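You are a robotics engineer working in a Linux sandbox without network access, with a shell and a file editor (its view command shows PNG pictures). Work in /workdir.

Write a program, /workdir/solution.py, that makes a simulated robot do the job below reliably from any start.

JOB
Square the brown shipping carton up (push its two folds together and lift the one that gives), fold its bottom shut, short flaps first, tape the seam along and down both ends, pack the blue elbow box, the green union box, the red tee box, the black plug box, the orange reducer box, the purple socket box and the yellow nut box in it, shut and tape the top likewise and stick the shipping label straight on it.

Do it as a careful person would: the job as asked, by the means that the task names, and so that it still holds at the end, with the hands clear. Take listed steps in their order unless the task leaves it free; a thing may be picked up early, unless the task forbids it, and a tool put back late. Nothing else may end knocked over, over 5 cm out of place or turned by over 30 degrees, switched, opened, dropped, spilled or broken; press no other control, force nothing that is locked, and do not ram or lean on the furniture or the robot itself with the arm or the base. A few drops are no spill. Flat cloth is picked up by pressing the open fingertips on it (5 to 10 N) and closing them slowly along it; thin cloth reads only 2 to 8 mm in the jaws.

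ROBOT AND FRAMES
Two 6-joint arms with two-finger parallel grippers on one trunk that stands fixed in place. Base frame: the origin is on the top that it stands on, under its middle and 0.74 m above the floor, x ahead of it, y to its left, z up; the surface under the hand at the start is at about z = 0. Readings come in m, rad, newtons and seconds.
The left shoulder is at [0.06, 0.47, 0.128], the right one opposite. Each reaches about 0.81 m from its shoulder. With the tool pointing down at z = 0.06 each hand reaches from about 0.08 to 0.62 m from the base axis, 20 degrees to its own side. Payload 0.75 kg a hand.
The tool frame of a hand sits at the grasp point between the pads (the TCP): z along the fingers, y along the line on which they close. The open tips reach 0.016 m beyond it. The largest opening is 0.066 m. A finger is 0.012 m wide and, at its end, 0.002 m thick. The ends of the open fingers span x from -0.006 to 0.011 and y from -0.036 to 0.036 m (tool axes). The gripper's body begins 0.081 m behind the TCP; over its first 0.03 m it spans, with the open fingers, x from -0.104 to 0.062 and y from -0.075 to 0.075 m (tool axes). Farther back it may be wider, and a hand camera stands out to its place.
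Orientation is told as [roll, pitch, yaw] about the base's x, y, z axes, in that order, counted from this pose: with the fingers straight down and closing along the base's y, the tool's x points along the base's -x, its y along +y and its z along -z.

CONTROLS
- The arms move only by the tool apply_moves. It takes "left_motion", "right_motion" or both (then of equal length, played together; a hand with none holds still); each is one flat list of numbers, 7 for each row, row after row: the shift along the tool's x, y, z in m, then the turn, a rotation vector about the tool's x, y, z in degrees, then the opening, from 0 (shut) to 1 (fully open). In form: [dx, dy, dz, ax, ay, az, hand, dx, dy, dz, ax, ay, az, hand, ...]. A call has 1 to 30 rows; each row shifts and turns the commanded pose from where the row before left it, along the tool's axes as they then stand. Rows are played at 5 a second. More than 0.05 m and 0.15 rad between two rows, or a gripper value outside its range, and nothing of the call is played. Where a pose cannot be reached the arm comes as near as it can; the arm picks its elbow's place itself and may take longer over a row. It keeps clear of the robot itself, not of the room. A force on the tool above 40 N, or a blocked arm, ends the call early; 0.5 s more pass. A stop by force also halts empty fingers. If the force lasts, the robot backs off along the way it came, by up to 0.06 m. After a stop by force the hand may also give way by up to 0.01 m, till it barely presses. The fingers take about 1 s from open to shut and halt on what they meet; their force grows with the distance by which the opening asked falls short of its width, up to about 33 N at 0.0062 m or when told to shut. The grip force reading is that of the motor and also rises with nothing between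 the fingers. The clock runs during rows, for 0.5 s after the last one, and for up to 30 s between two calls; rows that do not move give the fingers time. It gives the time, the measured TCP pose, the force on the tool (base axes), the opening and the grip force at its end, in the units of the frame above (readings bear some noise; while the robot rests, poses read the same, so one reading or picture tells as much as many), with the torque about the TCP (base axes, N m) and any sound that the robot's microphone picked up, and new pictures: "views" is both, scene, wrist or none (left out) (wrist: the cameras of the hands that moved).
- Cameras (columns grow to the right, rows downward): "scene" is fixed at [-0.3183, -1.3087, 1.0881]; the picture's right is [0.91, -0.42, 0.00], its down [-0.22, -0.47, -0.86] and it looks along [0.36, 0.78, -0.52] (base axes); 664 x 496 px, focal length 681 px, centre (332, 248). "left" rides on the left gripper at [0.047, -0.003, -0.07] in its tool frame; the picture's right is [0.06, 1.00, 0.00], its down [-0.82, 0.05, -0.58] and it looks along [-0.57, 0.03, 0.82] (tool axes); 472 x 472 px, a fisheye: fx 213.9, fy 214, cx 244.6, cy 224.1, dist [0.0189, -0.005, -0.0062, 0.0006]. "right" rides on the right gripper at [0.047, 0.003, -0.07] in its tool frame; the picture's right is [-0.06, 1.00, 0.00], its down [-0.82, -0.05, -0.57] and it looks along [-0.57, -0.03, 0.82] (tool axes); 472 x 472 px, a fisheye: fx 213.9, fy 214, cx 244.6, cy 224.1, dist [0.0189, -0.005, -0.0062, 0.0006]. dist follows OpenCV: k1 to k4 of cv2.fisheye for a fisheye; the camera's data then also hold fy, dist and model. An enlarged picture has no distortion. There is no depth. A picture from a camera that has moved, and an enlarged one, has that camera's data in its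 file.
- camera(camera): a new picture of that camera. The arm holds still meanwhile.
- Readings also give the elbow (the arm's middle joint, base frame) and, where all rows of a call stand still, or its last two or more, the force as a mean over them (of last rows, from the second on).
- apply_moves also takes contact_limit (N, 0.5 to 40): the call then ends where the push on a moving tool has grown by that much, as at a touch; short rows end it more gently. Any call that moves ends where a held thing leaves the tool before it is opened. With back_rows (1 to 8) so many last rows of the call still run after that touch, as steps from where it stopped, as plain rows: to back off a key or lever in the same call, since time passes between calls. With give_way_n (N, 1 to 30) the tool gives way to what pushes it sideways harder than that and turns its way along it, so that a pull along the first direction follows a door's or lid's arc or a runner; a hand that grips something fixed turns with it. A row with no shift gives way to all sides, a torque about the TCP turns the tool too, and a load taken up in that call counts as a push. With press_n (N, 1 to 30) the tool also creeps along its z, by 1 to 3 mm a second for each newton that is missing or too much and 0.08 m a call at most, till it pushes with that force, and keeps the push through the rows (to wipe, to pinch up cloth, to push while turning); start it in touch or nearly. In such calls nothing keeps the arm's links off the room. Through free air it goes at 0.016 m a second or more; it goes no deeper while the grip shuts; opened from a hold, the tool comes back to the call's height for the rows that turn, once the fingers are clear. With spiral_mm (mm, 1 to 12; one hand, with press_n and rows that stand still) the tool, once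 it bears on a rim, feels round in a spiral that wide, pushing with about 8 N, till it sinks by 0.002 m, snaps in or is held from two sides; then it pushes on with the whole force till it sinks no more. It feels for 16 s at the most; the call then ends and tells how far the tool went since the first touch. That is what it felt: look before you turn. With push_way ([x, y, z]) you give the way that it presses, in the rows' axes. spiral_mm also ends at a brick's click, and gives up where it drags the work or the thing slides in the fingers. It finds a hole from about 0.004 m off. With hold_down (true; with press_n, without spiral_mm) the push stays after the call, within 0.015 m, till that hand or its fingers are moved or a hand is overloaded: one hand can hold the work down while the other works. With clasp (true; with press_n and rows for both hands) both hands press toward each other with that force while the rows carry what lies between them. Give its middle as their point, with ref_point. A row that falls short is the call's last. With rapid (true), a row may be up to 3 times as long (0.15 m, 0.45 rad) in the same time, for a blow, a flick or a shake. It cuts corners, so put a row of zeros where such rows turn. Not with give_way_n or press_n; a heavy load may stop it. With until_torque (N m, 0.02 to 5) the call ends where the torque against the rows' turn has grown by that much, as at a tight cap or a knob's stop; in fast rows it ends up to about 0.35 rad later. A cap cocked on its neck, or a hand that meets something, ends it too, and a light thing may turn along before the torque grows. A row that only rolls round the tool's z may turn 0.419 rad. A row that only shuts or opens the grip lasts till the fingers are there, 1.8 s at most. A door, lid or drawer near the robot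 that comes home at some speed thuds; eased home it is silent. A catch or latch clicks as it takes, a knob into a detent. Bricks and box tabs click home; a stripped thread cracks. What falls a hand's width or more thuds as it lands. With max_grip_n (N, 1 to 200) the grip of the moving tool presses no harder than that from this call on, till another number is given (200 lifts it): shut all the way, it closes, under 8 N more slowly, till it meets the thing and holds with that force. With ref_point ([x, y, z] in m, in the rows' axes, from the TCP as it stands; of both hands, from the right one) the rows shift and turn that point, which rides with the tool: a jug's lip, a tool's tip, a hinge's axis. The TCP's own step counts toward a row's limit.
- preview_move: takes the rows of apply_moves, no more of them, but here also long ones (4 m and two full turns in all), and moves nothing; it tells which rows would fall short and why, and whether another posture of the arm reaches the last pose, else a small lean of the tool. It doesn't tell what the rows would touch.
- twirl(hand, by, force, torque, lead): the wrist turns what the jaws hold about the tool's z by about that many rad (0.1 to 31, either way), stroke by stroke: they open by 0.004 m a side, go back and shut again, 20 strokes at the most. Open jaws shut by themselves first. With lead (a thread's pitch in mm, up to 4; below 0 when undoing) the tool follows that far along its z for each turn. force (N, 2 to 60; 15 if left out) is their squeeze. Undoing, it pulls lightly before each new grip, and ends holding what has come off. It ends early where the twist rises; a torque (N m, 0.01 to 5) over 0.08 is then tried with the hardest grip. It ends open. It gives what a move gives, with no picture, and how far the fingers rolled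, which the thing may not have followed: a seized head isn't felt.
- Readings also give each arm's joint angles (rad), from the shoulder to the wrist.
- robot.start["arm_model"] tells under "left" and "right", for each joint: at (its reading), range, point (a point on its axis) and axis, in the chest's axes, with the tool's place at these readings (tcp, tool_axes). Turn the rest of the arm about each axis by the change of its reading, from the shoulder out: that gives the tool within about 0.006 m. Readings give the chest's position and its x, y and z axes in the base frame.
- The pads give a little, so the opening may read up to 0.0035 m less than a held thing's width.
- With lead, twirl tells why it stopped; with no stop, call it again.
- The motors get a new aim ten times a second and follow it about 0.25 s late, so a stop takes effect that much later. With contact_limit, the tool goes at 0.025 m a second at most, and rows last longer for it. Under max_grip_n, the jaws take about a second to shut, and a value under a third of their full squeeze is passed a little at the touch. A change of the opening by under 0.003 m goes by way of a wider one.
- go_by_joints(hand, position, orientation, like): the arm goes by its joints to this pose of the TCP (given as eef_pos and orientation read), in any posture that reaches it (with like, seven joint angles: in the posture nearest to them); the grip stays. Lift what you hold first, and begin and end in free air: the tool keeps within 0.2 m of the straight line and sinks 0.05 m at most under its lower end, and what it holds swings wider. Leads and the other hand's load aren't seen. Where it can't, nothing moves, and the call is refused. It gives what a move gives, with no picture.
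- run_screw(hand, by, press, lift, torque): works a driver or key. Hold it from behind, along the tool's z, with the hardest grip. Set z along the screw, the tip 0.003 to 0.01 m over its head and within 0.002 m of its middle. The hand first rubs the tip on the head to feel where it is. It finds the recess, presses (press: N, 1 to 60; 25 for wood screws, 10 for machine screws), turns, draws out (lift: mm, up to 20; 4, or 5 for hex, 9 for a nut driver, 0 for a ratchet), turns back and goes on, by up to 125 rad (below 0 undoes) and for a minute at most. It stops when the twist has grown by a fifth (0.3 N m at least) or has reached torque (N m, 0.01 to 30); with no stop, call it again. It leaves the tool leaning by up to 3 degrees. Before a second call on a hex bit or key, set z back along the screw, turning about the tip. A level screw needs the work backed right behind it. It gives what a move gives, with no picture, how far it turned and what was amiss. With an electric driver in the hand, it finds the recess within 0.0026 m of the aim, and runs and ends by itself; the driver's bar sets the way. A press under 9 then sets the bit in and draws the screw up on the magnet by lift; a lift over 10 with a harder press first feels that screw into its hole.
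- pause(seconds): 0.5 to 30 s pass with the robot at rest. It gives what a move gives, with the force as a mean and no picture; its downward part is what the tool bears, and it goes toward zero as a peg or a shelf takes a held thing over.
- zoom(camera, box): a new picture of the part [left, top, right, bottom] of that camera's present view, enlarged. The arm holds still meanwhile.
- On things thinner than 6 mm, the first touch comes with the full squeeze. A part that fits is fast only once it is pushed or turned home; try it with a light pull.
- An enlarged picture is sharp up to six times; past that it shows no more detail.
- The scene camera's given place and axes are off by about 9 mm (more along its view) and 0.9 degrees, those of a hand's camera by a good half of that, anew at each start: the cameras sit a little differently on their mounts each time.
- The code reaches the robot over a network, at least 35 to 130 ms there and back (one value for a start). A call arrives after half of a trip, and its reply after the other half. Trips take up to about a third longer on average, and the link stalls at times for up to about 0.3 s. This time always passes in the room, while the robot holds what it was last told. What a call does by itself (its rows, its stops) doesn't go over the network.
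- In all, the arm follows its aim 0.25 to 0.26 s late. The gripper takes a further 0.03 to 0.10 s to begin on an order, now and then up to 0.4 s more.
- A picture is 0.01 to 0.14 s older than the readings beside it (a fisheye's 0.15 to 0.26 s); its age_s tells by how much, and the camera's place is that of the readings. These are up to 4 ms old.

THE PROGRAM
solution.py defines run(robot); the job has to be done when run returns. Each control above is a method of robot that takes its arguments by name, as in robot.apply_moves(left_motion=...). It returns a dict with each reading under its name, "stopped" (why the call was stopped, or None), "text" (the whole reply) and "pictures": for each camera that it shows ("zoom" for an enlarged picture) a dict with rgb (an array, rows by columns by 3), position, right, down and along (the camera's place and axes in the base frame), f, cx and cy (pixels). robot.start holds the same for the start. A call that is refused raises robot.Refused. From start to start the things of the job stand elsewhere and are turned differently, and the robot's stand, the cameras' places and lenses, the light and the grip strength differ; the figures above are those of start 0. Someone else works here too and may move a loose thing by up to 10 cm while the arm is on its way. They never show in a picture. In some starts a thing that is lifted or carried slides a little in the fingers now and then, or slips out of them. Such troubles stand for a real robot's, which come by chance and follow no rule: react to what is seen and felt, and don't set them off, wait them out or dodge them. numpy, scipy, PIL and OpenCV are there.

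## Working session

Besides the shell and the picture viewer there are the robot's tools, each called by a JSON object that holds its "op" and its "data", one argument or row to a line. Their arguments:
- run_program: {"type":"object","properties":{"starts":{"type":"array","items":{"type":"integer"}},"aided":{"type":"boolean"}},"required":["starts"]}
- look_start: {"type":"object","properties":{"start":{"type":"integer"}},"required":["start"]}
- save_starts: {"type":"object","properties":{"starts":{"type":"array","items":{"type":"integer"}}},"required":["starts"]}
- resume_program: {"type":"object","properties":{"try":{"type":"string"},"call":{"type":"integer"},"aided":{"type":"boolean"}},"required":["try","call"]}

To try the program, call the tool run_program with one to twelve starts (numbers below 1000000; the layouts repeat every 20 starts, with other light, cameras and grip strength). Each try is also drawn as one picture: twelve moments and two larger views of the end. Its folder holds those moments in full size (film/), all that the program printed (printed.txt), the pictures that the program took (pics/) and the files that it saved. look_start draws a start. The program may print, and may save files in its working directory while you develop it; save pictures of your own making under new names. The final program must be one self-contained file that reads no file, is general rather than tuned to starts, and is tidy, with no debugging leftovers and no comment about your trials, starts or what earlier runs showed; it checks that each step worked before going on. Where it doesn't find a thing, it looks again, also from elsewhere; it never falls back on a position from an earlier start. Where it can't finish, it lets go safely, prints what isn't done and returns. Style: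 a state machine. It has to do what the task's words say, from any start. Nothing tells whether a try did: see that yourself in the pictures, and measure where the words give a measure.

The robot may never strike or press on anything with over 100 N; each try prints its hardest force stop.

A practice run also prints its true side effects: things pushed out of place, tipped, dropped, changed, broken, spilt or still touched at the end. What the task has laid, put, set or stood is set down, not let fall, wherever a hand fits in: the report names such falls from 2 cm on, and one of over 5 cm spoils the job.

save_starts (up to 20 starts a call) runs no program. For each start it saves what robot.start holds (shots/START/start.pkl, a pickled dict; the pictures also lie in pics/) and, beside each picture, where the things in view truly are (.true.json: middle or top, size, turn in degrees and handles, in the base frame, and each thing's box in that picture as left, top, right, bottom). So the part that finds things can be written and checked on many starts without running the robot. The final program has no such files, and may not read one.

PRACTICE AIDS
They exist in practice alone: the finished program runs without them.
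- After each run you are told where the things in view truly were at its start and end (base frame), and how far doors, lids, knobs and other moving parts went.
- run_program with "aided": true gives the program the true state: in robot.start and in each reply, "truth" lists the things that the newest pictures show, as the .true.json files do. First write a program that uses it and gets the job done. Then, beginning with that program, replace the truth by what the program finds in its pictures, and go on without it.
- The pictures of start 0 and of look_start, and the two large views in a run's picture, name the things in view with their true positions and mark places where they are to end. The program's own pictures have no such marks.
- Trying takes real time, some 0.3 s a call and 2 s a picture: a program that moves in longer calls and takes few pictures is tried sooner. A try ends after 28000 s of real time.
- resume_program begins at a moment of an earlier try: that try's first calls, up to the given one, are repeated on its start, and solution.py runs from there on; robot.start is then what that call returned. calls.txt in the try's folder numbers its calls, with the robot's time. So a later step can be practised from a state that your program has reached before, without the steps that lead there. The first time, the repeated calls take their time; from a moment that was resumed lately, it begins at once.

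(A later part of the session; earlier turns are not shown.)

```bash
cd /workdir; cat src/f_arms.py
```

```text
# ---------------------------------------------------------------- moving the arms

Pose = collections.namedtuple("Pose", "p R opening", defaults=(None, None, None))
TIP_AT = np.array([0.003, 0, TIP])


def tip_pose(point, R, opening=None):
    """The pose that brings the middle of the fingertips to a point."""
    return Pose(point - R @ TIP_AT, R, opening)


def between(a, b, t):
    return Pose(a.p + t * (b.p - a.p), a.R @ rot(t * rotvec(a.R.T @ b.R)), b.opening)


def steps_between(a, b, step, angle):
    return max(1, int(np.ceil(max(norm(b.p - a.p) / step, norm(rotvec(a.R.T @ b.R)) / angle) - 1e-6)))


def joint_leg(a, b, step):
    """Postures from a to b; where the wrist straightens, it alone moves, since its roll is not defined there."""
    corners = [a, b]
    if a[4] * b[4] < 0:
        straight, bend = a + (b - a) * a[4] / (a[4] - b[4]), np.eye(6)[4] * np.sign(a[4])
        corners = [a, straight + min(0.2, abs(a[4])) * bend, straight - min(0.2, abs(b[4])) * bend, b]
    parts = [np.linspace(u, v, int(np.abs((v - u) * [2, 2, 1.7, 0.9, 1, 0.7]).max() / step) + 2)[1:]
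             for u, v in zip(corners, corners[1:])]
    return np.vstack(parts)


class Room:
    """What one arm has to keep clear of."""

    def __init__(self, arms, hand, ignore=(), touch=(), other=True):
        """Things, or (thing, part) pairs, can be ignored; those to touch concern all but the fingers and their load."""
        belief, self.hand = arms.belief, hand
        self.opening = max(arms.opening[hand], arms.width(hand))
        self.carried, self.base = arms.carried(hand), belief.base(hand)
        solids, self.touched = ARM_BASE[hand] + ARM_BASE[OTHER[hand]] + POLE + arms.keep_out, []
        for name in belief.things():
            if name not in belief.holder and name not in ignore:
                own = [solid for i, solid in enumerate(belief.solids([name])) if (name, i) not in ignore]
                self.touched += range(len(solids), len(solids) + len(own)) if name in touch else []
                solids = solids + own
        self.halves = np.array([solid.half for solid, _, _ in solids])
        self.axes = np.hstack([R for _, R, _ in solids])
        self.origins = np.concatenate([p @ R for _, R, p in solids])
        self.walls = arms.walls
        self.other = arms.balls(OTHER[hand])[None] if other else None

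    def balls(self, q, opening=None):
        balls = arm_balls(self.hand, q, self.opening if opening is None else opening, self.carried)
        balls[..., :3] = balls[..., :3] @ self.base[0].T + self.base[1]
        return balls

    def gaps(self, q, opening=None, on_bench=False):
        """The least free space round the arm in each of an array of true postures."""
        balls = self.balls(q, opening)
        centres, radii = balls[..., :3], balls[..., 3]
        outside = np.abs(centres @ self.axes - self.origins).reshape(*radii.shape, -1, 3) - self.halves
        gaps = np.linalg.norm(np.maximum(outside, 0), axis=3) + np.minimum(outside.max(axis=3), 0) - radii[..., None]
        gaps[:, :UPPER_BALLS, :len(ARM_BASE[self.hand])] = 1
        gaps[:, :, :2 * len(ARM_BASE[self.hand]) + len(POLE)] -= 0.008
        gaps[:, FINGERS, self.touched] = gaps[:, LOAD, self.touched] = 1
        above = centres[..., 2] - radii
        if on_bench:
            above[:, FINGERS] = above[:, LOAD] = 1
        least = [gaps.min(axis=(1, 2)), above.min(axis=1),
                 ((self.walls - centres[..., :2]).min(axis=2) - radii).min(axis=1),
                 ball_gaps(balls[:, :ARM_BALLS - 2], balls[:, ARM_BALLS:])]
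        if self.other is not None:
            least.append(ball_gaps(balls, self.other))
        return np.min(least, axis=0)

    def route(self, start, goal, rng):
        """Corners of a clear path in joint space (a two-sided random tree, then shortened), or None."""
        end_gaps = self.gaps(np.array([start, goal]))

        def clear(a, b):
            q = joint_leg(a, b, 0.07)
            needed = np.minimum.reduce([np.full(len(q), 0.022)] + [
                gap - 0.002 + 0.03 * np.abs(q - end).max(axis=1) for end, gap in zip((start, goal), end_gaps)])
            return all((self.gaps(q[k::3]) >= needed[k::3]).all() for k in range(min(3, len(q))))

        def branch(tree, k):
            return (branch(tree, tree[k][1]) if k else []) + [tree[k][0]]

        def nearest(tree, q):
            return int(np.argmin([np.abs(node - q).sum() for node, _ in tree]))

        if clear(start, goal):
            return [start, goal]
        trees = [[(start, 0)], [(goal, 0)]]
        for k in range(700):
            tree, far = trees[k % 2], trees[1 - k % 2]
            aim = start + (goal - start) * rng.random() + rng.normal(size=6) * [0.5, 0.4, 0.4, 0.7, 0.7, 0.9] * (0.6 + k / 250)
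            parent = nearest(tree, aim)
            stride = aim - tree[parent][0]
            q = tree[parent][0] + stride * min(1, rng.choice([0.25, 0.6, 1.5]) / np.abs(stride).max())
            if joint_margin(q) < 0.08 or q[2] < 0.35 or abs(q[4]) < 0.2 or not clear(tree[parent][0], q):
                continue
            tree.append((q, parent))
            joint = nearest(far, q)
            if clear(q, far[joint][0]):
                path = branch(tree, len(tree) - 1) + branch(far, joint)[::-1]
                return self.shorten(path[::-1] if k % 2 else path, clear)
        return None

    @staticmethod
    def shorten(path, clear):
        short, i = [path[0]], 0
        while i < len(path) - 1:
            i = next(j for j in range(len(path) - 1, i, -1) if j == i + 1 or clear(path[i], path[j]))
            short.append(path[i])
        for _ in range(2):
            for i in range(1, len(short) - 1):
                q = (2 * short[i] + short[i - 1] + short[i + 1]) / 4
                if abs(q[4]) > 0.2 and clear(short[i - 1], q) and clear(q, short[i + 1]):
                    short[i] = q
        return short


Choice = collections.namedtuple("Choice", "score start postures openings option")


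class Arms:
    """Moves the true hands: the reading errors and the joints' lag are allowed for."""

    def __init__(self, robot, belief):
        self.robot, self.belief, self.reply = robot, belief, robot.start
        self.rng = np.random.default_rng(0)
        self.walls, self.keep_out = np.array([0.65, 0.6]), []
        self.opening = {h: min(FULL_OPENING, self.reply[h + "_width"]) for h in HANDS}
        self.command, self.aim, self.way, self.adrift = {}, {}, {}, set()
        self.heard, self.held_width = "", {}
        self.take(self.reply)
        for h in HANDS:
            self.start_from_reading(h)

    def take(self, reply):
        self.reply = {k: v for k, v in reply.items() if k != "pictures"}
        self.heard += reply.get("text") or ""
        for h in HANDS:
            joints = read_joints(reply, h)
            exact = inverse(h, *read_pose(reply, h), joints)
            self.belief.note_posture(h, joints if exact is None or np.abs(exact - joints).max() > 0.02 else exact)
            self.belief.set(h + " fingers", [max(0, reply[h + "_width"])], [0.0003])

    def settle(self, hand, picture):
        """A hand camera's picture tells where the arm has come to rest."""
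        R = frame(picture["along"], np.array(picture["down"], float)) @ CAMERA_AXES[hand].T
        q = inverse(hand, np.array(picture["position"]) - R @ CAMERA_AT[hand], R, self.belief.read[hand])
        if q is not None and np.abs(q - self.belief.read[hand]).max() < 0.2:
            self.belief.note_posture(hand, q)

    def start_from_reading(self, hand):
        self.command[hand] = read_pose(self.reply, hand)
        self.aim[hand], self.way[hand] = self.belief.read[hand].copy(), np.zeros(6)
        self.adrift.add(hand)

    def width(self, hand):
        return self.reply[hand + "_width"]

    def posture(self, hand):
        """The true posture that an arm aims at."""
        return self.aim[hand] + self.belief.joint_error(hand, self.aim[hand])

    def pose_of(self, hand, q):
        p, R = forward(hand, q)
        base_R, base_p = self.belief.base(hand)
        return Pose(base_R @ p + base_p, base_R @ R, self.opening[hand])

    def pose(self, hand):
        return self.pose_of(hand, self.posture(hand))

    def held_back(self, hand):
        """Where the TCP is less where it aims: a few millimetres in free air, more against something."""
        return forward(hand, self.belief.read[hand])[0] - forward(hand, self.aim[hand])[0]

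    def postures_for(self, hand, pose):
        base_R, base_p = self.belief.base(hand)
        return postures(hand, (pose.p - base_p) @ base_R, base_R.T @ pose.R)

    def solve(self, hand, pose, near):
        q = min(self.postures_for(hand, pose), key=lambda q: np.abs(q - near).sum(), default=None)
        return None if q is None or np.abs(q - near).max() > 1.6 else q

    def carried(self, hand):
        """Balls round what a hand holds, in its tool frame."""
        balls = []
        for name, holder in self.belief.holder.items():
            if holder == hand and name in CARRIED_BALLS:
                state, own = self.belief[name], CARRIED_BALLS[name]
                balls.append(np.column_stack([state[:3] + own[:, :3] @ attitude(state).T, own[:, 3]]))
        return balls

    def balls(self, hand):
        balls = arm_balls(hand, self.belief.true_joints(hand), self.width(hand), self.carried(hand))[0]
        base_R, base_p = self.belief.base(hand)
        balls[:, :3] = balls[:, :3] @ base_R.T + base_p
        return balls

    def limit_margin(self, hand, q):
        """Room to the joints' limits and to a stretched elbow, for true postures."""
        q = np.atleast_2d(q) - self.belief[hand][OFFSET]
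        return min(joint_margin(q).min(), q[:, 2].min() - 0.3)

    def rate(self, hand, options, room):
        """All usable ways to play one of the options (cost, poses, ...), the best first."""
        choices, here = [], self.posture(hand)
        for option in options:
            cost, poses = option[:2]
            openings = np.array([pose.opening or 0.0 for pose in poses])
            if self.belief.held_by(hand):
                openings = np.maximum(openings, self.width(hand))
            for start in self.postures_for(hand, poses[0]):
                path = [start]
                for pose in poses[1:]:
                    path.append(self.solve(hand, pose, path[-1]))
                    if path[-1] is None:
                        break
                else:
                    path = np.array(path)
                    margin = min(self.limit_margin(hand, path), np.abs(path[:, 4]).min() - 0.06)
                    gap = room.gaps(path, openings, on_bench=True).min() if margin > 0.03 else -1
                    if gap > 0.001:
                        score = min(margin / 0.2, gap / 0.02, 1) - cost - 0.01 * np.abs(start - here).sum()
                        choices.append(Choice(score, start, path, openings, option))
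        return sorted(choices, key=lambda choice: -choice.score)

    def choose(self, options, ignore=(), touch=(), other=True):
        """The best choice for each hand that has options; two hands' poses are paired off and must stay apart."""
        rooms = {h: Room(self, h, ignore, touch, other=other and len(options) == 1) for h in options}
        choices = {h: self.rate(h, options[h], rooms[h])[:10] for h in options}
        for h in options:
            if not choices[h]:
                raise Trouble(f"the {h} arm has no way to do this")
        if len(options) == 1:
            return {h: choices[h][0] for h in options}
        pairs = []
        for pair in itertools.product(*(choices[h] for h in HANDS)):
            gap = ball_gaps(*(rooms[h].balls(c.postures, c.openings) for h, c in zip(HANDS, pair))).min()
            if gap > 0:
                scores = [c.score for c in pair]
                pairs.append((min(scores) + 0.3 * max(scores) + 0.6 * min(1, gap / 0.015), pair))
        if not pairs:
            raise Trouble("the arms have no way to do this together")
        return dict(zip(HANDS, max(pairs, key=lambda scored: scored[0])[1]))

    def play(self, plans, **options):
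        """Run rows of (true posture, opening) for one or both hands. Tells whether they ran to their end."""
        count = max(len(plan) for plan in plans.values())
        rows, ways = [], {h: self.way[h] for h in plans}
        last = {h: (Pose(*self.command[h]), self.aim[h]) for h in plans}
        for k in range(count):
            row = {}
            for h, plan in plans.items():
                q, opening = plan[min(k, len(plan) - 1)]
                aim = q - self.belief.joint_error(h, q - self.belief[h][OFFSET])
                ways[h] = np.clip(ways[h] + (aim - last[h][1]) / 0.002, -1, 1)
                lag = joint_lag(gravity_torques(h, aim, self.belief.load[h]), ways[h])
                row[h] = Pose(*forward(h, aim - lag), opening), aim, ways[h]
            parts = max(steps_between(last[h][0], row[h][0], 0.047, 0.145) for h in plans)
            rows += [{h: (between(last[h][0], row[h][0], i / parts), *row[h][1:]) for h in plans}
                     for i in range(1, parts + 1)]
            last = row
        for first in range(0, len(rows), 30):
            motions = {h + "_motion": [] for h in plans}
            for row in rows[first:first + 30]:
                for h, (pose, self.aim[h], self.way[h]) in row.items():
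                    p, R = self.command[h]
                    numbers = np.r_[(pose.p - p) @ R, rotvec(R.T @ pose.R) / DEG, np.clip(pose.opening / FULL_OPENING, 0, 1)]
                    motions[h + "_motion"] += np.round(numbers, 7).tolist()
                    self.command[h], self.opening[h] = pose[:2], pose.opening
            self.take(self.robot.apply_moves(views="none", **motions, **options))
            astray = [h for h in plans if norm(self.held_back(h)) > 0.06
                      or np.abs(self.belief.read[h] - self.aim[h]).max() > 0.6]
            if self.reply["stopped"] or astray:
                for h in plans:
                    self.start_from_reading(h)
                self.check_loads()
                return False
        self.check_loads()
        return True

    def hold(self, name, hand, spread):
        self.belief.take_up(name, hand, spread)
        self.held_width[hand] = self.width(hand)

    def check_loads(self):
        for h in HANDS:
            name = self.belief.held_by(h)
            if name and self.width(h) < self.held_width[h] - 0.012:
                raise Slipped(name)

    def follow(self, step=0.02, must=True, **paths):
        """Move on straight lines through true poses; both hands' lists are played stage by stage together."""
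        now = {h: self.pose(h) for h in paths}
        near = {h: self.posture(h) for h in paths}
        plans = {h: [] for h in paths}
        for stage in itertools.zip_longest(*paths.values(), fillvalue=Pose()):
            goals = {h: Pose(*(old if new is None else new for old, new in zip(now[h], pose)))
                     for h, pose in zip(paths, stage)}
            count = max(steps_between(now[h], goals[h], step, 0.04 + 3.5 * step) for h in paths)
            for h in paths:
                for i in range(1, count + 1):
                    pose = between(now[h], goals[h], i / count)
                    near[h] = self.solve(h, pose, near[h])
                    if near[h] is None or joint_margin(near[h] - self.belief[h][OFFSET]) < 0.012:
                        raise Trouble(f"the {h} arm cannot follow the path")
                    plans[h].append((near[h], pose.opening))
            now = goals
        done = self.play(plans)
        if must and not done:
            raise Trouble("a move was stopped: " + str(self.reply["stopped"]))
        return done

    def grip(self, **openings):
        self.play({h: [(self.posture(h), opening)] * 2 for h, opening in openings.items()})

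    def pause(self, seconds):
        self.take(self.robot.pause(seconds=seconds))

    def regain(self, hand):
        """After a stop the robot's own aim is not known exactly; this sets it anew."""
        q = self.aim[hand]
        p, R = forward(hand, q - joint_lag(gravity_torques(hand, q, self.belief.load[hand]), np.zeros(6)))
        state = as_state(p, R @ FINGERS_DOWN)
        like = np.insert(q * ([-1, 1, 1, -1, 1, -1] if hand == "left" else 1), 2, 0)
        try:
            self.take(self.robot.go_by_joints(hand=hand, position=p.tolist(), orientation=state[[4, 5, 3]].tolist(),
                                              like=like.tolist()))
        except self.robot.Refused:
            return
        self.command[hand] = p, R
        self.adrift.discard(hand)
        if self.reply["stopped"]:
            self.start_from_reading(hand)

    def rows_along(self, hand, path, pace):
        dense = np.vstack([path[:1]] + [joint_leg(a, b, 0.02) for a, b in zip(path, path[1:])])
        elbow, _, tcp, frames = links(hand, dense)
        turned = np.linalg.norm(np.diff(frames[5], axis=0), axis=(1, 2)) / np.sqrt(2)
        effort = np.max([np.linalg.norm(np.diff(tcp, axis=0), axis=1) / 0.04, turned / 0.135,
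                         np.abs(np.diff(dense, axis=0)).max(axis=1) / 0.19], axis=0) / pace
        clock = np.r_[0, np.cumsum(effort)]
        count = int(clock[-1]) + 2
        speed = np.minimum(1, np.minimum(np.arange(count), np.arange(count)[::-1]) * 0.6 + 0.5)
        times = np.cumsum(speed) / speed.sum() * clock[-1]
        return np.column_stack([np.interp(times, clock, column) for column in dense.T])

    def travel(self, pace=1.0, ignore=(), **goals):
        """Bring one or both arms to true postures by planned paths that touch nothing."""
        for attempt in range(3):
            for h in goals:
                if h in self.adrift and Room(self, h, ignore).gaps(self.posture(h))[0] > 0.012:
                    self.regain(h)
            plans = self.plan(goals, pace, ignore)
            if all(self.play({h: [(q, self.opening[h]) for q in rows] for h, rows in plan.items()}) for plan in plans):
                short = [h for h in goals if norm(self.held_back(h)) > 0.012 + 0.03 * self.belief.load[h]]
                if not short:
                    return
                for h in short:
                    self.start_from_reading(h)
        raise Trouble("an arm did not arrive")

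    def plan(self, goals, pace, ignore):
        """Rows for the arms in turn, or for both at once where they stay well apart."""
        for order in itertools.permutations(goals):
            plans, rooms = {}, {}
            for h in order:
                rooms[h] = Room(self, h, ignore)
                if plans:
                    rooms[h].other = rooms[OTHER[h]].balls(goals[OTHER[h]])
                path = rooms[h].route(self.posture(h), goals[h], self.rng)
                if path is None:
                    break
                plans[h] = self.rows_along(h, np.array(path), pace)
            else:
                if len(plans) == 2:
                    k = np.arange(max(len(rows) for rows in plans.values()))
                    gaps = ball_gaps(*(rooms[h].balls(plans[h][np.minimum(k, len(plans[h]) - 1)]) for h in HANDS))
                    if gaps.min() >= min(0.04, gaps[0], gaps[-1]):
                        return [plans]
                return [{h: plans[h]} for h in order]
        raise NoPath("no clear path")
```

```bash
cd /workdir; cat src/g_eyes.py src/h_handwork.py src/i_survey.py
```

```text
# ---------------------------------------------------------------- finding and following the things

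UNMOVED = np.array([0.0003, 0.0003, 0, 0.2 * DEG, 0, 0])
JUST_FOUND = np.array([0.007, 0.007, 0.0004, 7 * DEG, 0.002, 0.002])
FOLDED_FLAT, FLAT_LEVEL = 2 * DEG, 0.0066
BOX_STANCES = ((BOX_SIZE[2] / 2, 0, 0), (BOX_SIZE[1] / 2, 90 * DEG, 0), (BOX_SIZE[0] / 2, 0, 89.5 * DEG))


def lying_carton(middle, yaw, skew):
    """The state of the carton on its front wall, with the flaps straight."""
    level = CARD + WIDTH / 2 * np.sin(skew)
    return np.r_[middle[:2], level, yaw, 90 * DEG, 0, skew, np.zeros(8)]


class Eyes:
    """Takes pictures and keeps the estimate in step with them."""

    def __init__(self, robot, arms):
        self.robot, self.arms, self.belief = robot, arms, arms.belief
        self.white, self.whole = {}, {}
        self.tumbled, self.unsure, self.doubts = set(), set(), []

    def view(self, camera, picture):
        if camera != "scene" and picture.get("model") == "fisheye":
            self.arms.settle(camera, picture)
        balls = np.vstack([self.arms.balls(h)[:ARM_BALLS - 1 if h == camera else LOAD.start] for h in HANDS])
        view = View(picture, camera, self.belief, balls, self.white.get(camera))
        self.white[camera] = view.white
        self.whole.setdefault(camera, view)
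        return view

    def look(self, camera):
        return self.view(camera, self.robot.camera(camera=camera)["pictures"][camera])

    def close_up(self, point, radius, camera="scene"):
        """An enlarged picture of a ball of space."""
        whole = self.whole[camera]
        whole.place()
        half = np.minimum(whole.focal[0] * radius / norm(point - whole.p), whole.size[1] / 2) * whole.size / whole.size[1]
        centre = np.clip(whole.pixels(np.asarray(point, float)), half, whole.size - half)
        box = np.round(np.r_[centre - half, centre + half]).astype(int).tolist()
        return self.view(camera, self.robot.zoom(camera=camera, box=box)["pictures"]["zoom"])

    def study(self, views, fingers=False, guesses=()):
        """Refine the whole estimate. What is not where it should be is searched for in the same pictures."""
        belief = self.belief
        names = [n for n in belief.things() if n in THINGS or fingers and n.split()[0] in [v.camera for v in views]]
        for name in names:
            if name in THINGS and name != "leaflet":
                belief.loosen(name, UNMOVED)
        before = belief.snapshot()
        match = fit_edges(views, names)
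        lost = [n for n in names if match.denies(n) or n == "carton" and (guesses or match.flaws(n))]
        if lost:
            belief.restore(before)
            for name in lost:
                if not (self.seek_carton(views, guesses) if name == "carton" else self.seek(name, views)):
                    names.remove(name)
                    self.unsure.add(name)
            match = fit_edges(views, names) if names else Match()
        self.unsure -= {name for name in names if match.confirms(name)}
        if match.confirms("carton"):
            self.doubts = []
        return match

    def trial(self, name, state, spread, views):
        """How well a thing's outline can be fitted from one starting state; the estimate stays as it is."""
        belief = self.belief
        before, absent = belief.snapshot(), set(belief.absent)
        belief.set(name, state, spread)
        seen, matched = fit_edges(views, [name], rounds=3).tally(name)
        fitted = belief[name].copy()
        belief.restore(before)
        belief.absent = absent
        for view in views:
            view.place()
        return Trial(matched - 0.8 * (seen - matched), matched >= max(10, 0.6 * seen), fitted)

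    def guesses(self, name, colours):
        """States in which a thing would explain a patch of its colour."""
        if name in BOXES:
            stances = BOX_STANCES if name in self.tumbled else BOX_STANCES[:1]
            return [[(*p[:2], z, yaw, roll, pitch) for z, roll, pitch in stances for yaw in np.arange(4) * np.pi / 4]
                    for p, area in colours.patches(name, 0.022) if 0.0005 < area < 0.007]
        if name == "carton":
            return [[lying_carton(p, yaw * DEG, FOLDED_FLAT) for yaw in (-120, -90, -60)]
                    for p, area in colours.patches("card", FLAT_LEVEL) if area > 0.008]
        if name == "feeder":
            return [[(*p[:2], FEEDER_SIZE[2] / 2, yaw * DEG, 0, 0) for yaw in (-130, -90, -50)]
                    for p, area in colours.patches("slate", 0.04) if 0.002 < area < 0.03]
        if name == "gun":
            turns = itertools.product(range(0, 360, 40), (0, 180)) if name in self.tumbled else [(-35, 0), (0, 0), (35, 0)]
            states = [np.array([0, 0, GUN_WIDTH / 2, yaw * DEG, roll * DEG, 0]) for yaw, roll in turns]
            return [[state + np.r_[(p - attitude(state) @ ROLL) * FLAT, 0, 0, 0] for state in states]
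                    for p, area in colours.patches("tape", 0.035) if 0.002 < area < 0.016]
        if name == "leaflet":
            return [[(x, y, 0, 0, 0, 30 * DEG) for x in (0.46, 0.54)] for y in (-0.03, 0.04, 0.11)]
        return []

    def seek(self, name, views):
        """Search each picture for a thing that rests on the bench. Tells whether it was found."""
        if name in self.belief.holder or name not in THINGS:
            return False
        reach = {"carton": 0.09, "feeder": 0.05, "leaflet": 0.045}.get(name, 0.02)
        swing = (8 if name == "leaflet" else 22) * DEG
        spread = np.r_[JUST_FOUND, 0.002, np.full(8, 0.004)] if name == "carton" else JUST_FOUND
        trials = []
        for view in views:
            colours = ColourMap(view, name)
            found = [best_by_colour([colours], group, reach, swing) for group in self.guesses(name, colours)[:8]]
            for state, support, _ in sorted(found, key=lambda f: -f[1] * f[2])[:2]:
                if support > (0.1 if name == "leaflet" else 0.35):
                    turns = (0, 45, 90, 135) if name in BOXES else (0,)
                    trials += [self.trial(name, state + turned * DEG * np.eye(len(state))[3], spread, [view])
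                               for turned in turns]
        best = max((t for t in trials if t.good), key=lambda t: t.score, default=None)
        if best is not None:
            self.belief.set(name, best.state, spread * (1 if name not in self.belief else 0.6))
        return best is not None

    def seek_carton(self, views, guesses):
        """Search round the carton's expected state and some others, then for the flaps that do not fit."""
        belief = self.belief
        spread = np.maximum(belief.spread("carton"), np.r_[0.008, 0.008, 0, 4 * DEG, np.zeros(11)])
        starts = [belief["carton"].copy(), *guesses, *self.doubts]
        trials = [self.trial("carton", state, spread, views) for state in starts]
        if not max(trials, key=lambda t: t.score).good:
            maps = [ColourMap(view, "carton") for view in views]
            moved = [best_by_colour(maps, [state], 0.09, 25 * DEG)[0] for state in starts]
            trials += [self.trial("carton", state, spread, views) for state in moved]
        best = max(trials, key=lambda t: t.score)
        before = belief.snapshot()
        belief.set("carton", best.state, spread)
        if belief["carton"][SKEW] > 45 * DEG and abs(belief["carton"][4]) < 20 * DEG:
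            for flap in (FRONT, BACK, RIGHT, LEFT):
                self.seek_flap(views, flap)
            best = self.trial("carton", belief["carton"].copy(), belief.spread("carton"), views)
        if not best.good:
            belief.restore(before)
        return best.good

    def seek_flap(self, views, flap):
        """Try an upper flap at every angle, and take the best if it is clearly better than the expected one."""
        state = self.belief["carton"]

        def support(angle):
            state[UPPER + flap], total = angle, 0.0
            for view in views:
                outline = Outline(view, ["carton"], only=4 + flap)
                if len(outline.point):
                    offsets, strength, hidden = outline.search(8)
                    near = np.abs(offsets) < 1 + 0.003 * view.focal[0] / outline.dist[:, None]
                    met = ((strength > 0.15) & near).any(axis=1)
                    total += met.sum() - 0.7 * (~met & ~hidden & ~outline.alike).sum()
            return total

        expected = state[UPPER + flap]
        angles = np.r_[expected, np.arange(-70, 96, 5) * DEG]
        scores = np.array([support(angle) for angle in angles])
        state[UPPER + flap] = expected
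        if scores.max() > max(scores[0], 0) + 8:
            self.belief.set("carton", [angles[scores.argmax()]], [4 * DEG], first=UPPER + flap)


Trial = collections.namedtuple("Trial", "score good state")


# ---------------------------------------------------------------- what all the skills share

BENCH_MIDDLE = np.array([0.3, 0.0, 0.0])


def vantage(target, azimuth, pitch, distance, roll=0.0, opening=FULL_OPENING):
    """The pose from which a hand's camera sees a point just clear of the fingers."""
    sight = heading(azimuth, pitch)
    R = rot(sight * roll * DEG) @ frame(sight, heading(azimuth + 90)) @ turn(1, 15 * DEG)
    return Pose(target - distance * sight - R @ CAMERA_AT["left"], R, opening)


def rolled(R, flip):
    return R @ HALF_ROLL if flip else R


class Script:
    """Named stages of poses for one or both hands."""

    def __init__(self, arms, stages, variants):
        self.arms, self.stages, self.variants = arms, stages, variants

    def run(self, *names, step=0.012, slack=None):
        """Play stages; slack is how far a hand may be held back at the end of each before it counts as jammed."""
        for name in names:
            paths = {h: stages[name] for h, stages in self.stages.items() if stages.get(name)}
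            self.arms.follow(step=step, **paths)
            if slack and max(norm(self.arms.held_back(h)) for h in paths) > slack:
                raise Trouble(f"a hand jammed at '{name}'")


class Handwork:
    def __init__(self, robot):
        self.robot, self.belief = robot, Belief()
        self.arms = Arms(robot, self.belief)
        self.eyes = Eyes(robot, self.arms)

    def open_to(self, openings):
        changed = {h: opening for h, opening in openings.items()
                   if abs(opening - self.arms.opening[h]) > 0.001 and not self.belief.held_by(h)}
        if changed:
            self.arms.grip(**changed)

    def go(self, choices):
        """Travel to the first poses of the choices. An idle arm that is in the way steps aside."""
        self.open_to({h: choice.option[1][0].opening for h, choice in choices.items()})
        pace = 0.6 if "gun" in self.belief.holder or "label" in self.belief.holder else 1.0
        goals = {h: choice.start for h, choice in choices.items()}
        for h, choice in choices.items():
            if OTHER[h] not in choices:
                room = Room(self.arms, h)
                if ball_gaps(room.balls(choice.postures, choice.openings), room.other).min() < 0.05:
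                    self.rest(OTHER[h])
        try:
            self.arms.travel(pace, **goals)
        except NoPath:
            self.rest(*HANDS)
            self.arms.travel(pace, **goals)

    def rest(self, *hands):
        """Bring hands out of the way, each over its own side of the bench."""
        for h in hands:
            spots = [(0.01 * k, [Pose(np.array([x, y * SIDE[h], z]), turn(1, -lean * DEG) @ FINGERS_DOWN, self.arms.opening[h])])
                     for k, (z, x, y, lean) in enumerate(itertools.product((0.24, 0.3), (0.36, 0.3), (0.42, 0.36), (20, 45)))]
            choice = self.arms.choose({h: spots}, other=False)[h]
            self.arms.travel(0.6 if self.belief.held_by(h) else 1.0, **{h: choice.start})

    def face(self, target, hands, attempt=0, distance=0.3, pitch=45):
        """Turn hand cameras on a point, from another side at each attempt."""
        options = {}
        for h in hands:
            bearing = azimuth_of(target - SHOULDER[h]) + (0, 30, -30, 55)[attempt % 4] * SIDE[h]
            options[h] = [(abs(aside) / 200 + abs(steeper) / 150 + abs(share - 1),
                           [vantage(target, bearing + aside, min(88, pitch + steeper), share * distance)])
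                          for aside in (0, -25, 25, -55, 55) for steeper in (0, 15, -15, 35) for share in (1, 0.8, 1.2)]
        self.go(self.arms.choose(options, other=False))

    def glance(self, name, hands, guesses=()):
        """Look at a thing from where the hands are, and with the scene camera."""
        radius = 0.24 if name in ("carton", "gun") else 0.14
        views = [self.eyes.look(h) for h in hands] + [self.eyes.close_up(self.belief.pose(name)[0], radius)]
        return self.eyes.study(views, guesses=guesses)

    def inspect(self, name, hands=HANDS, guesses=()):
        """Step back and look a thing over; if it does not show, look from elsewhere."""
        for attempt in range(4):
            target = self.belief.pose(name)[0]
            self.face(target + 0.3 * target[2] * Z, hands, attempt)
            match = self.glance(name, hands, guesses)
            if match.confirms(name):
                return match
            self.eyes.tumbled.add(name)
            if name != "carton" and attempt and self.search(name):
                return self.glance(name, hands)
        raise Trouble(f"the {name} is not to be seen")

    def search(self, name):
        """Look the whole bench over for a thing."""
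        spots = [np.array([x, y, 0.0]) for y in (0.38, 0.15, -0.2, -0.42) for x in (0.2, 0.45)]
        usual = self.belief.pose(name)[0] if name in self.belief else np.array([0.3, 0.35 if name in BOXES else -0.3, 0])
        if self.seen(name, "scene"):
            return True
        for spot in sorted(spots, key=lambda spot: norm(spot - usual)):
            hand = "left" if spot[1] > 0 else "right"
            hand = OTHER[hand] if self.belief.held_by(hand) else hand
            try:
                self.face(spot, [hand], pitch=60)
            except Trouble:
                continue
            if self.seen(name, hand):
                return True
        return False

    def seen(self, name, camera):
        views = [self.eyes.look(camera)]
        return self.eyes.seek(name, views) and self.eyes.study(views).confirms(name)

    def options(self, maker, variants):
        """Options for Arms.choose from a maker of stages; the two hands' stages are padded to equal length."""
        made = {h: [(cost, maker(h, *variant), variant) for cost, *variant in variants[h]] for h in variants}
        samples = [made[h][0][1] for h in made]
        lengths = {name: max(len(stages.get(name, ())) for stages in samples) for name in max(samples, key=len)}

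        def flatten(stages):
            poses = []
            for name, length in lengths.items():
                poses += stages.get(name, [])
                poses += poses[-1:] * (length - len(stages.get(name, ())))
            return poses

        return {h: [(cost, flatten(stages), variant) for cost, stages, variant in made[h]] for h in made}

    def script(self, maker, variants):
        return Script(self.arms, {h: maker(h, *variant) for h, variant in variants.items()}, variants)

    def prepare(self, name, maker, variants, ignore=(), touch=None):
        """Choose how the hands work on a thing, go to the first poses, and aim anew after a last look.

        The maker gives a hand's stages for a variant; variants lists (cost, *variant) for each hand.
        """
        for _ in range(4):
            choices = self.arms.choose(self.options(maker, variants), ignore, touch or [name], other=False)
            self.go(choices)
            p, R = self.belief.pose(name)
            self.glance(name, list(variants))
            now_p, now_R = self.belief.pose(name)
            if name in self.eyes.unsure:
                self.inspect(name, list(variants))
            elif norm(now_p - p) < 0.015 and norm(rotvec(R.T @ now_R)) < 8 * DEG:
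                return self.script(maker, {h: choice.option[2] for h, choice in choices.items()})
        raise Trouble(f"the {name} does not stay in one place")

    def withdraw(self, hand, distance=0.07):
        """Draw a hand back from whatever it is at, by the first way that the arm can go."""
        pose = self.arms.pose(hand)
        back = -pose.R[:, 2]
        for share, way in itertools.product((1, 0.5), (back + 0.7 * Z, Z, back)):
            try:
                return self.arms.follow(must=False, **{hand: [Pose(pose.p + share * distance * unit(way))]})
            except Trouble:
                continue
        return False

    def bear_down(self, hands, depth, least=0.012):
        """Lower fingertips that are near a surface until their aim lies this deep in it."""
        for _ in range(4):
            lacking = {h: depth - self.arms.held_back(h)[2] for h in hands}
            if max(abs(value) for value in lacking.values()) < 0.0013:
                return
            self.arms.follow(step=0.004, **{h: [Pose(self.arms.pose(h).p - np.clip(value, -least, least) * Z)]
                                            for h, value in lacking.items()})


# ---------------------------------------------------------------- the first look round

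WANTED = ("carton", "gun", "feeder", "leaflet", *BOXES)


class Surveying(Handwork):
    """Finds all the things, and learns the arms' reading errors by viewing them from varied postures."""

    def find_missing(self, view):
        for name in WANTED:
            if name not in self.belief or name in self.eyes.unsure:
                self.eyes.seek(name, [view])

    def take_stock(self, camera):
        view = self.eyes.look(camera)
        if "carton" not in self.belief:
            self.eyes.seek("carton", [view])
        over_bench = camera in HANDS and self.belief.tool(camera)[1][2, 2] < -0.85
        if "carton" in self.belief:
            self.eyes.study([view], fingers=over_bench)
        missing = [name for name in WANTED if name not in self.belief]
        self.find_missing(view)
        return [name for name in missing if name in self.belief]

    def varied_postures(self, hand, target, count):
        """Postures that all show a point and differ as much as possible, in a short order."""
        rng, bearing = self.arms.rng, azimuth_of(target - SHOULDER[hand])
        options = [(0, [vantage(target + rng.uniform(-0.06, 0.06, 3) * FLAT, bearing + rng.uniform(-80, 80),
                                rng.uniform(32, 80), rng.uniform(0.24, 0.32), rng.uniform(-150, 150))]) for _ in range(150)]
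        usable = [c.start for c in self.arms.rate(hand, options, Room(self.arms, hand)) if c.score > 0.85]
        picked = [self.arms.posture(hand)]
        weights = np.array([2.5, 2.5, 2, 0.8, 1.3, 0.5])
        for _ in range(min(count, len(usable))):
            picked.append(max(usable, key=lambda q: min(norm(weights * (q - other)) for other in picked)))
        tours = ([picked[0], *order, picked[0]] for order in itertools.permutations(picked[1:]))
        return min(tours, key=lambda tour: np.abs(np.diff(tour, axis=0)).max(axis=1).sum())[1:-1]

    def survey(self):
        arms, belief, eyes = self.arms, self.belief, self.eyes
        for camera in ("scene", *HANDS):
            eyes.view(camera, self.robot.start["pictures"][camera])
        arms.keep_out = [fixture((0.4, 0, 0), (0.7, 1.4, 0.2)), fixture((0.58, 0.03, 0.15), (0.2, 0.6, 0.3))]
        self.open_to(dict.fromkeys(HANDS, FULL_OPENING))
        self.rest(*HANDS)
        self.find_missing(eyes.close_up(BENCH_MIDDLE, 0.45))
        for hand in HANDS:
            for attempt in range(4):
                middle = belief["carton"][:3] * FLAT if "carton" in belief else BENCH_MIDDLE
                self.face(middle + 0.06 * SIDE[hand] * Y, [hand], attempt, pitch=75)
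                self.take_stock(hand)
                if "carton" in belief and "carton" not in eyes.unsure:
                    break
            else:
                raise Trouble("the carton is not to be seen")
            for q in self.varied_postures(hand, belief["carton"][:3] * FLAT, 5):
                try:
                    arms.travel(**{hand: q})
                except NoPath:
                    continue
                self.take_stock(hand)
            for x in (0.2, 0.42):
                self.face(np.array([x, 0.33 * SIDE[hand], 0]), [hand], pitch=75)
                self.take_stock(hand)
            self.rest(hand)
        eyes.study([eyes.close_up(BENCH_MIDDLE, 0.4)])
        for name in WANTED:
            if name not in belief and not self.search(name) and name != "leaflet":
                raise Trouble(f"the {name} is not to be seen")
        arms.keep_out = [] if "leaflet" in belief else arms.keep_out[1:]
```

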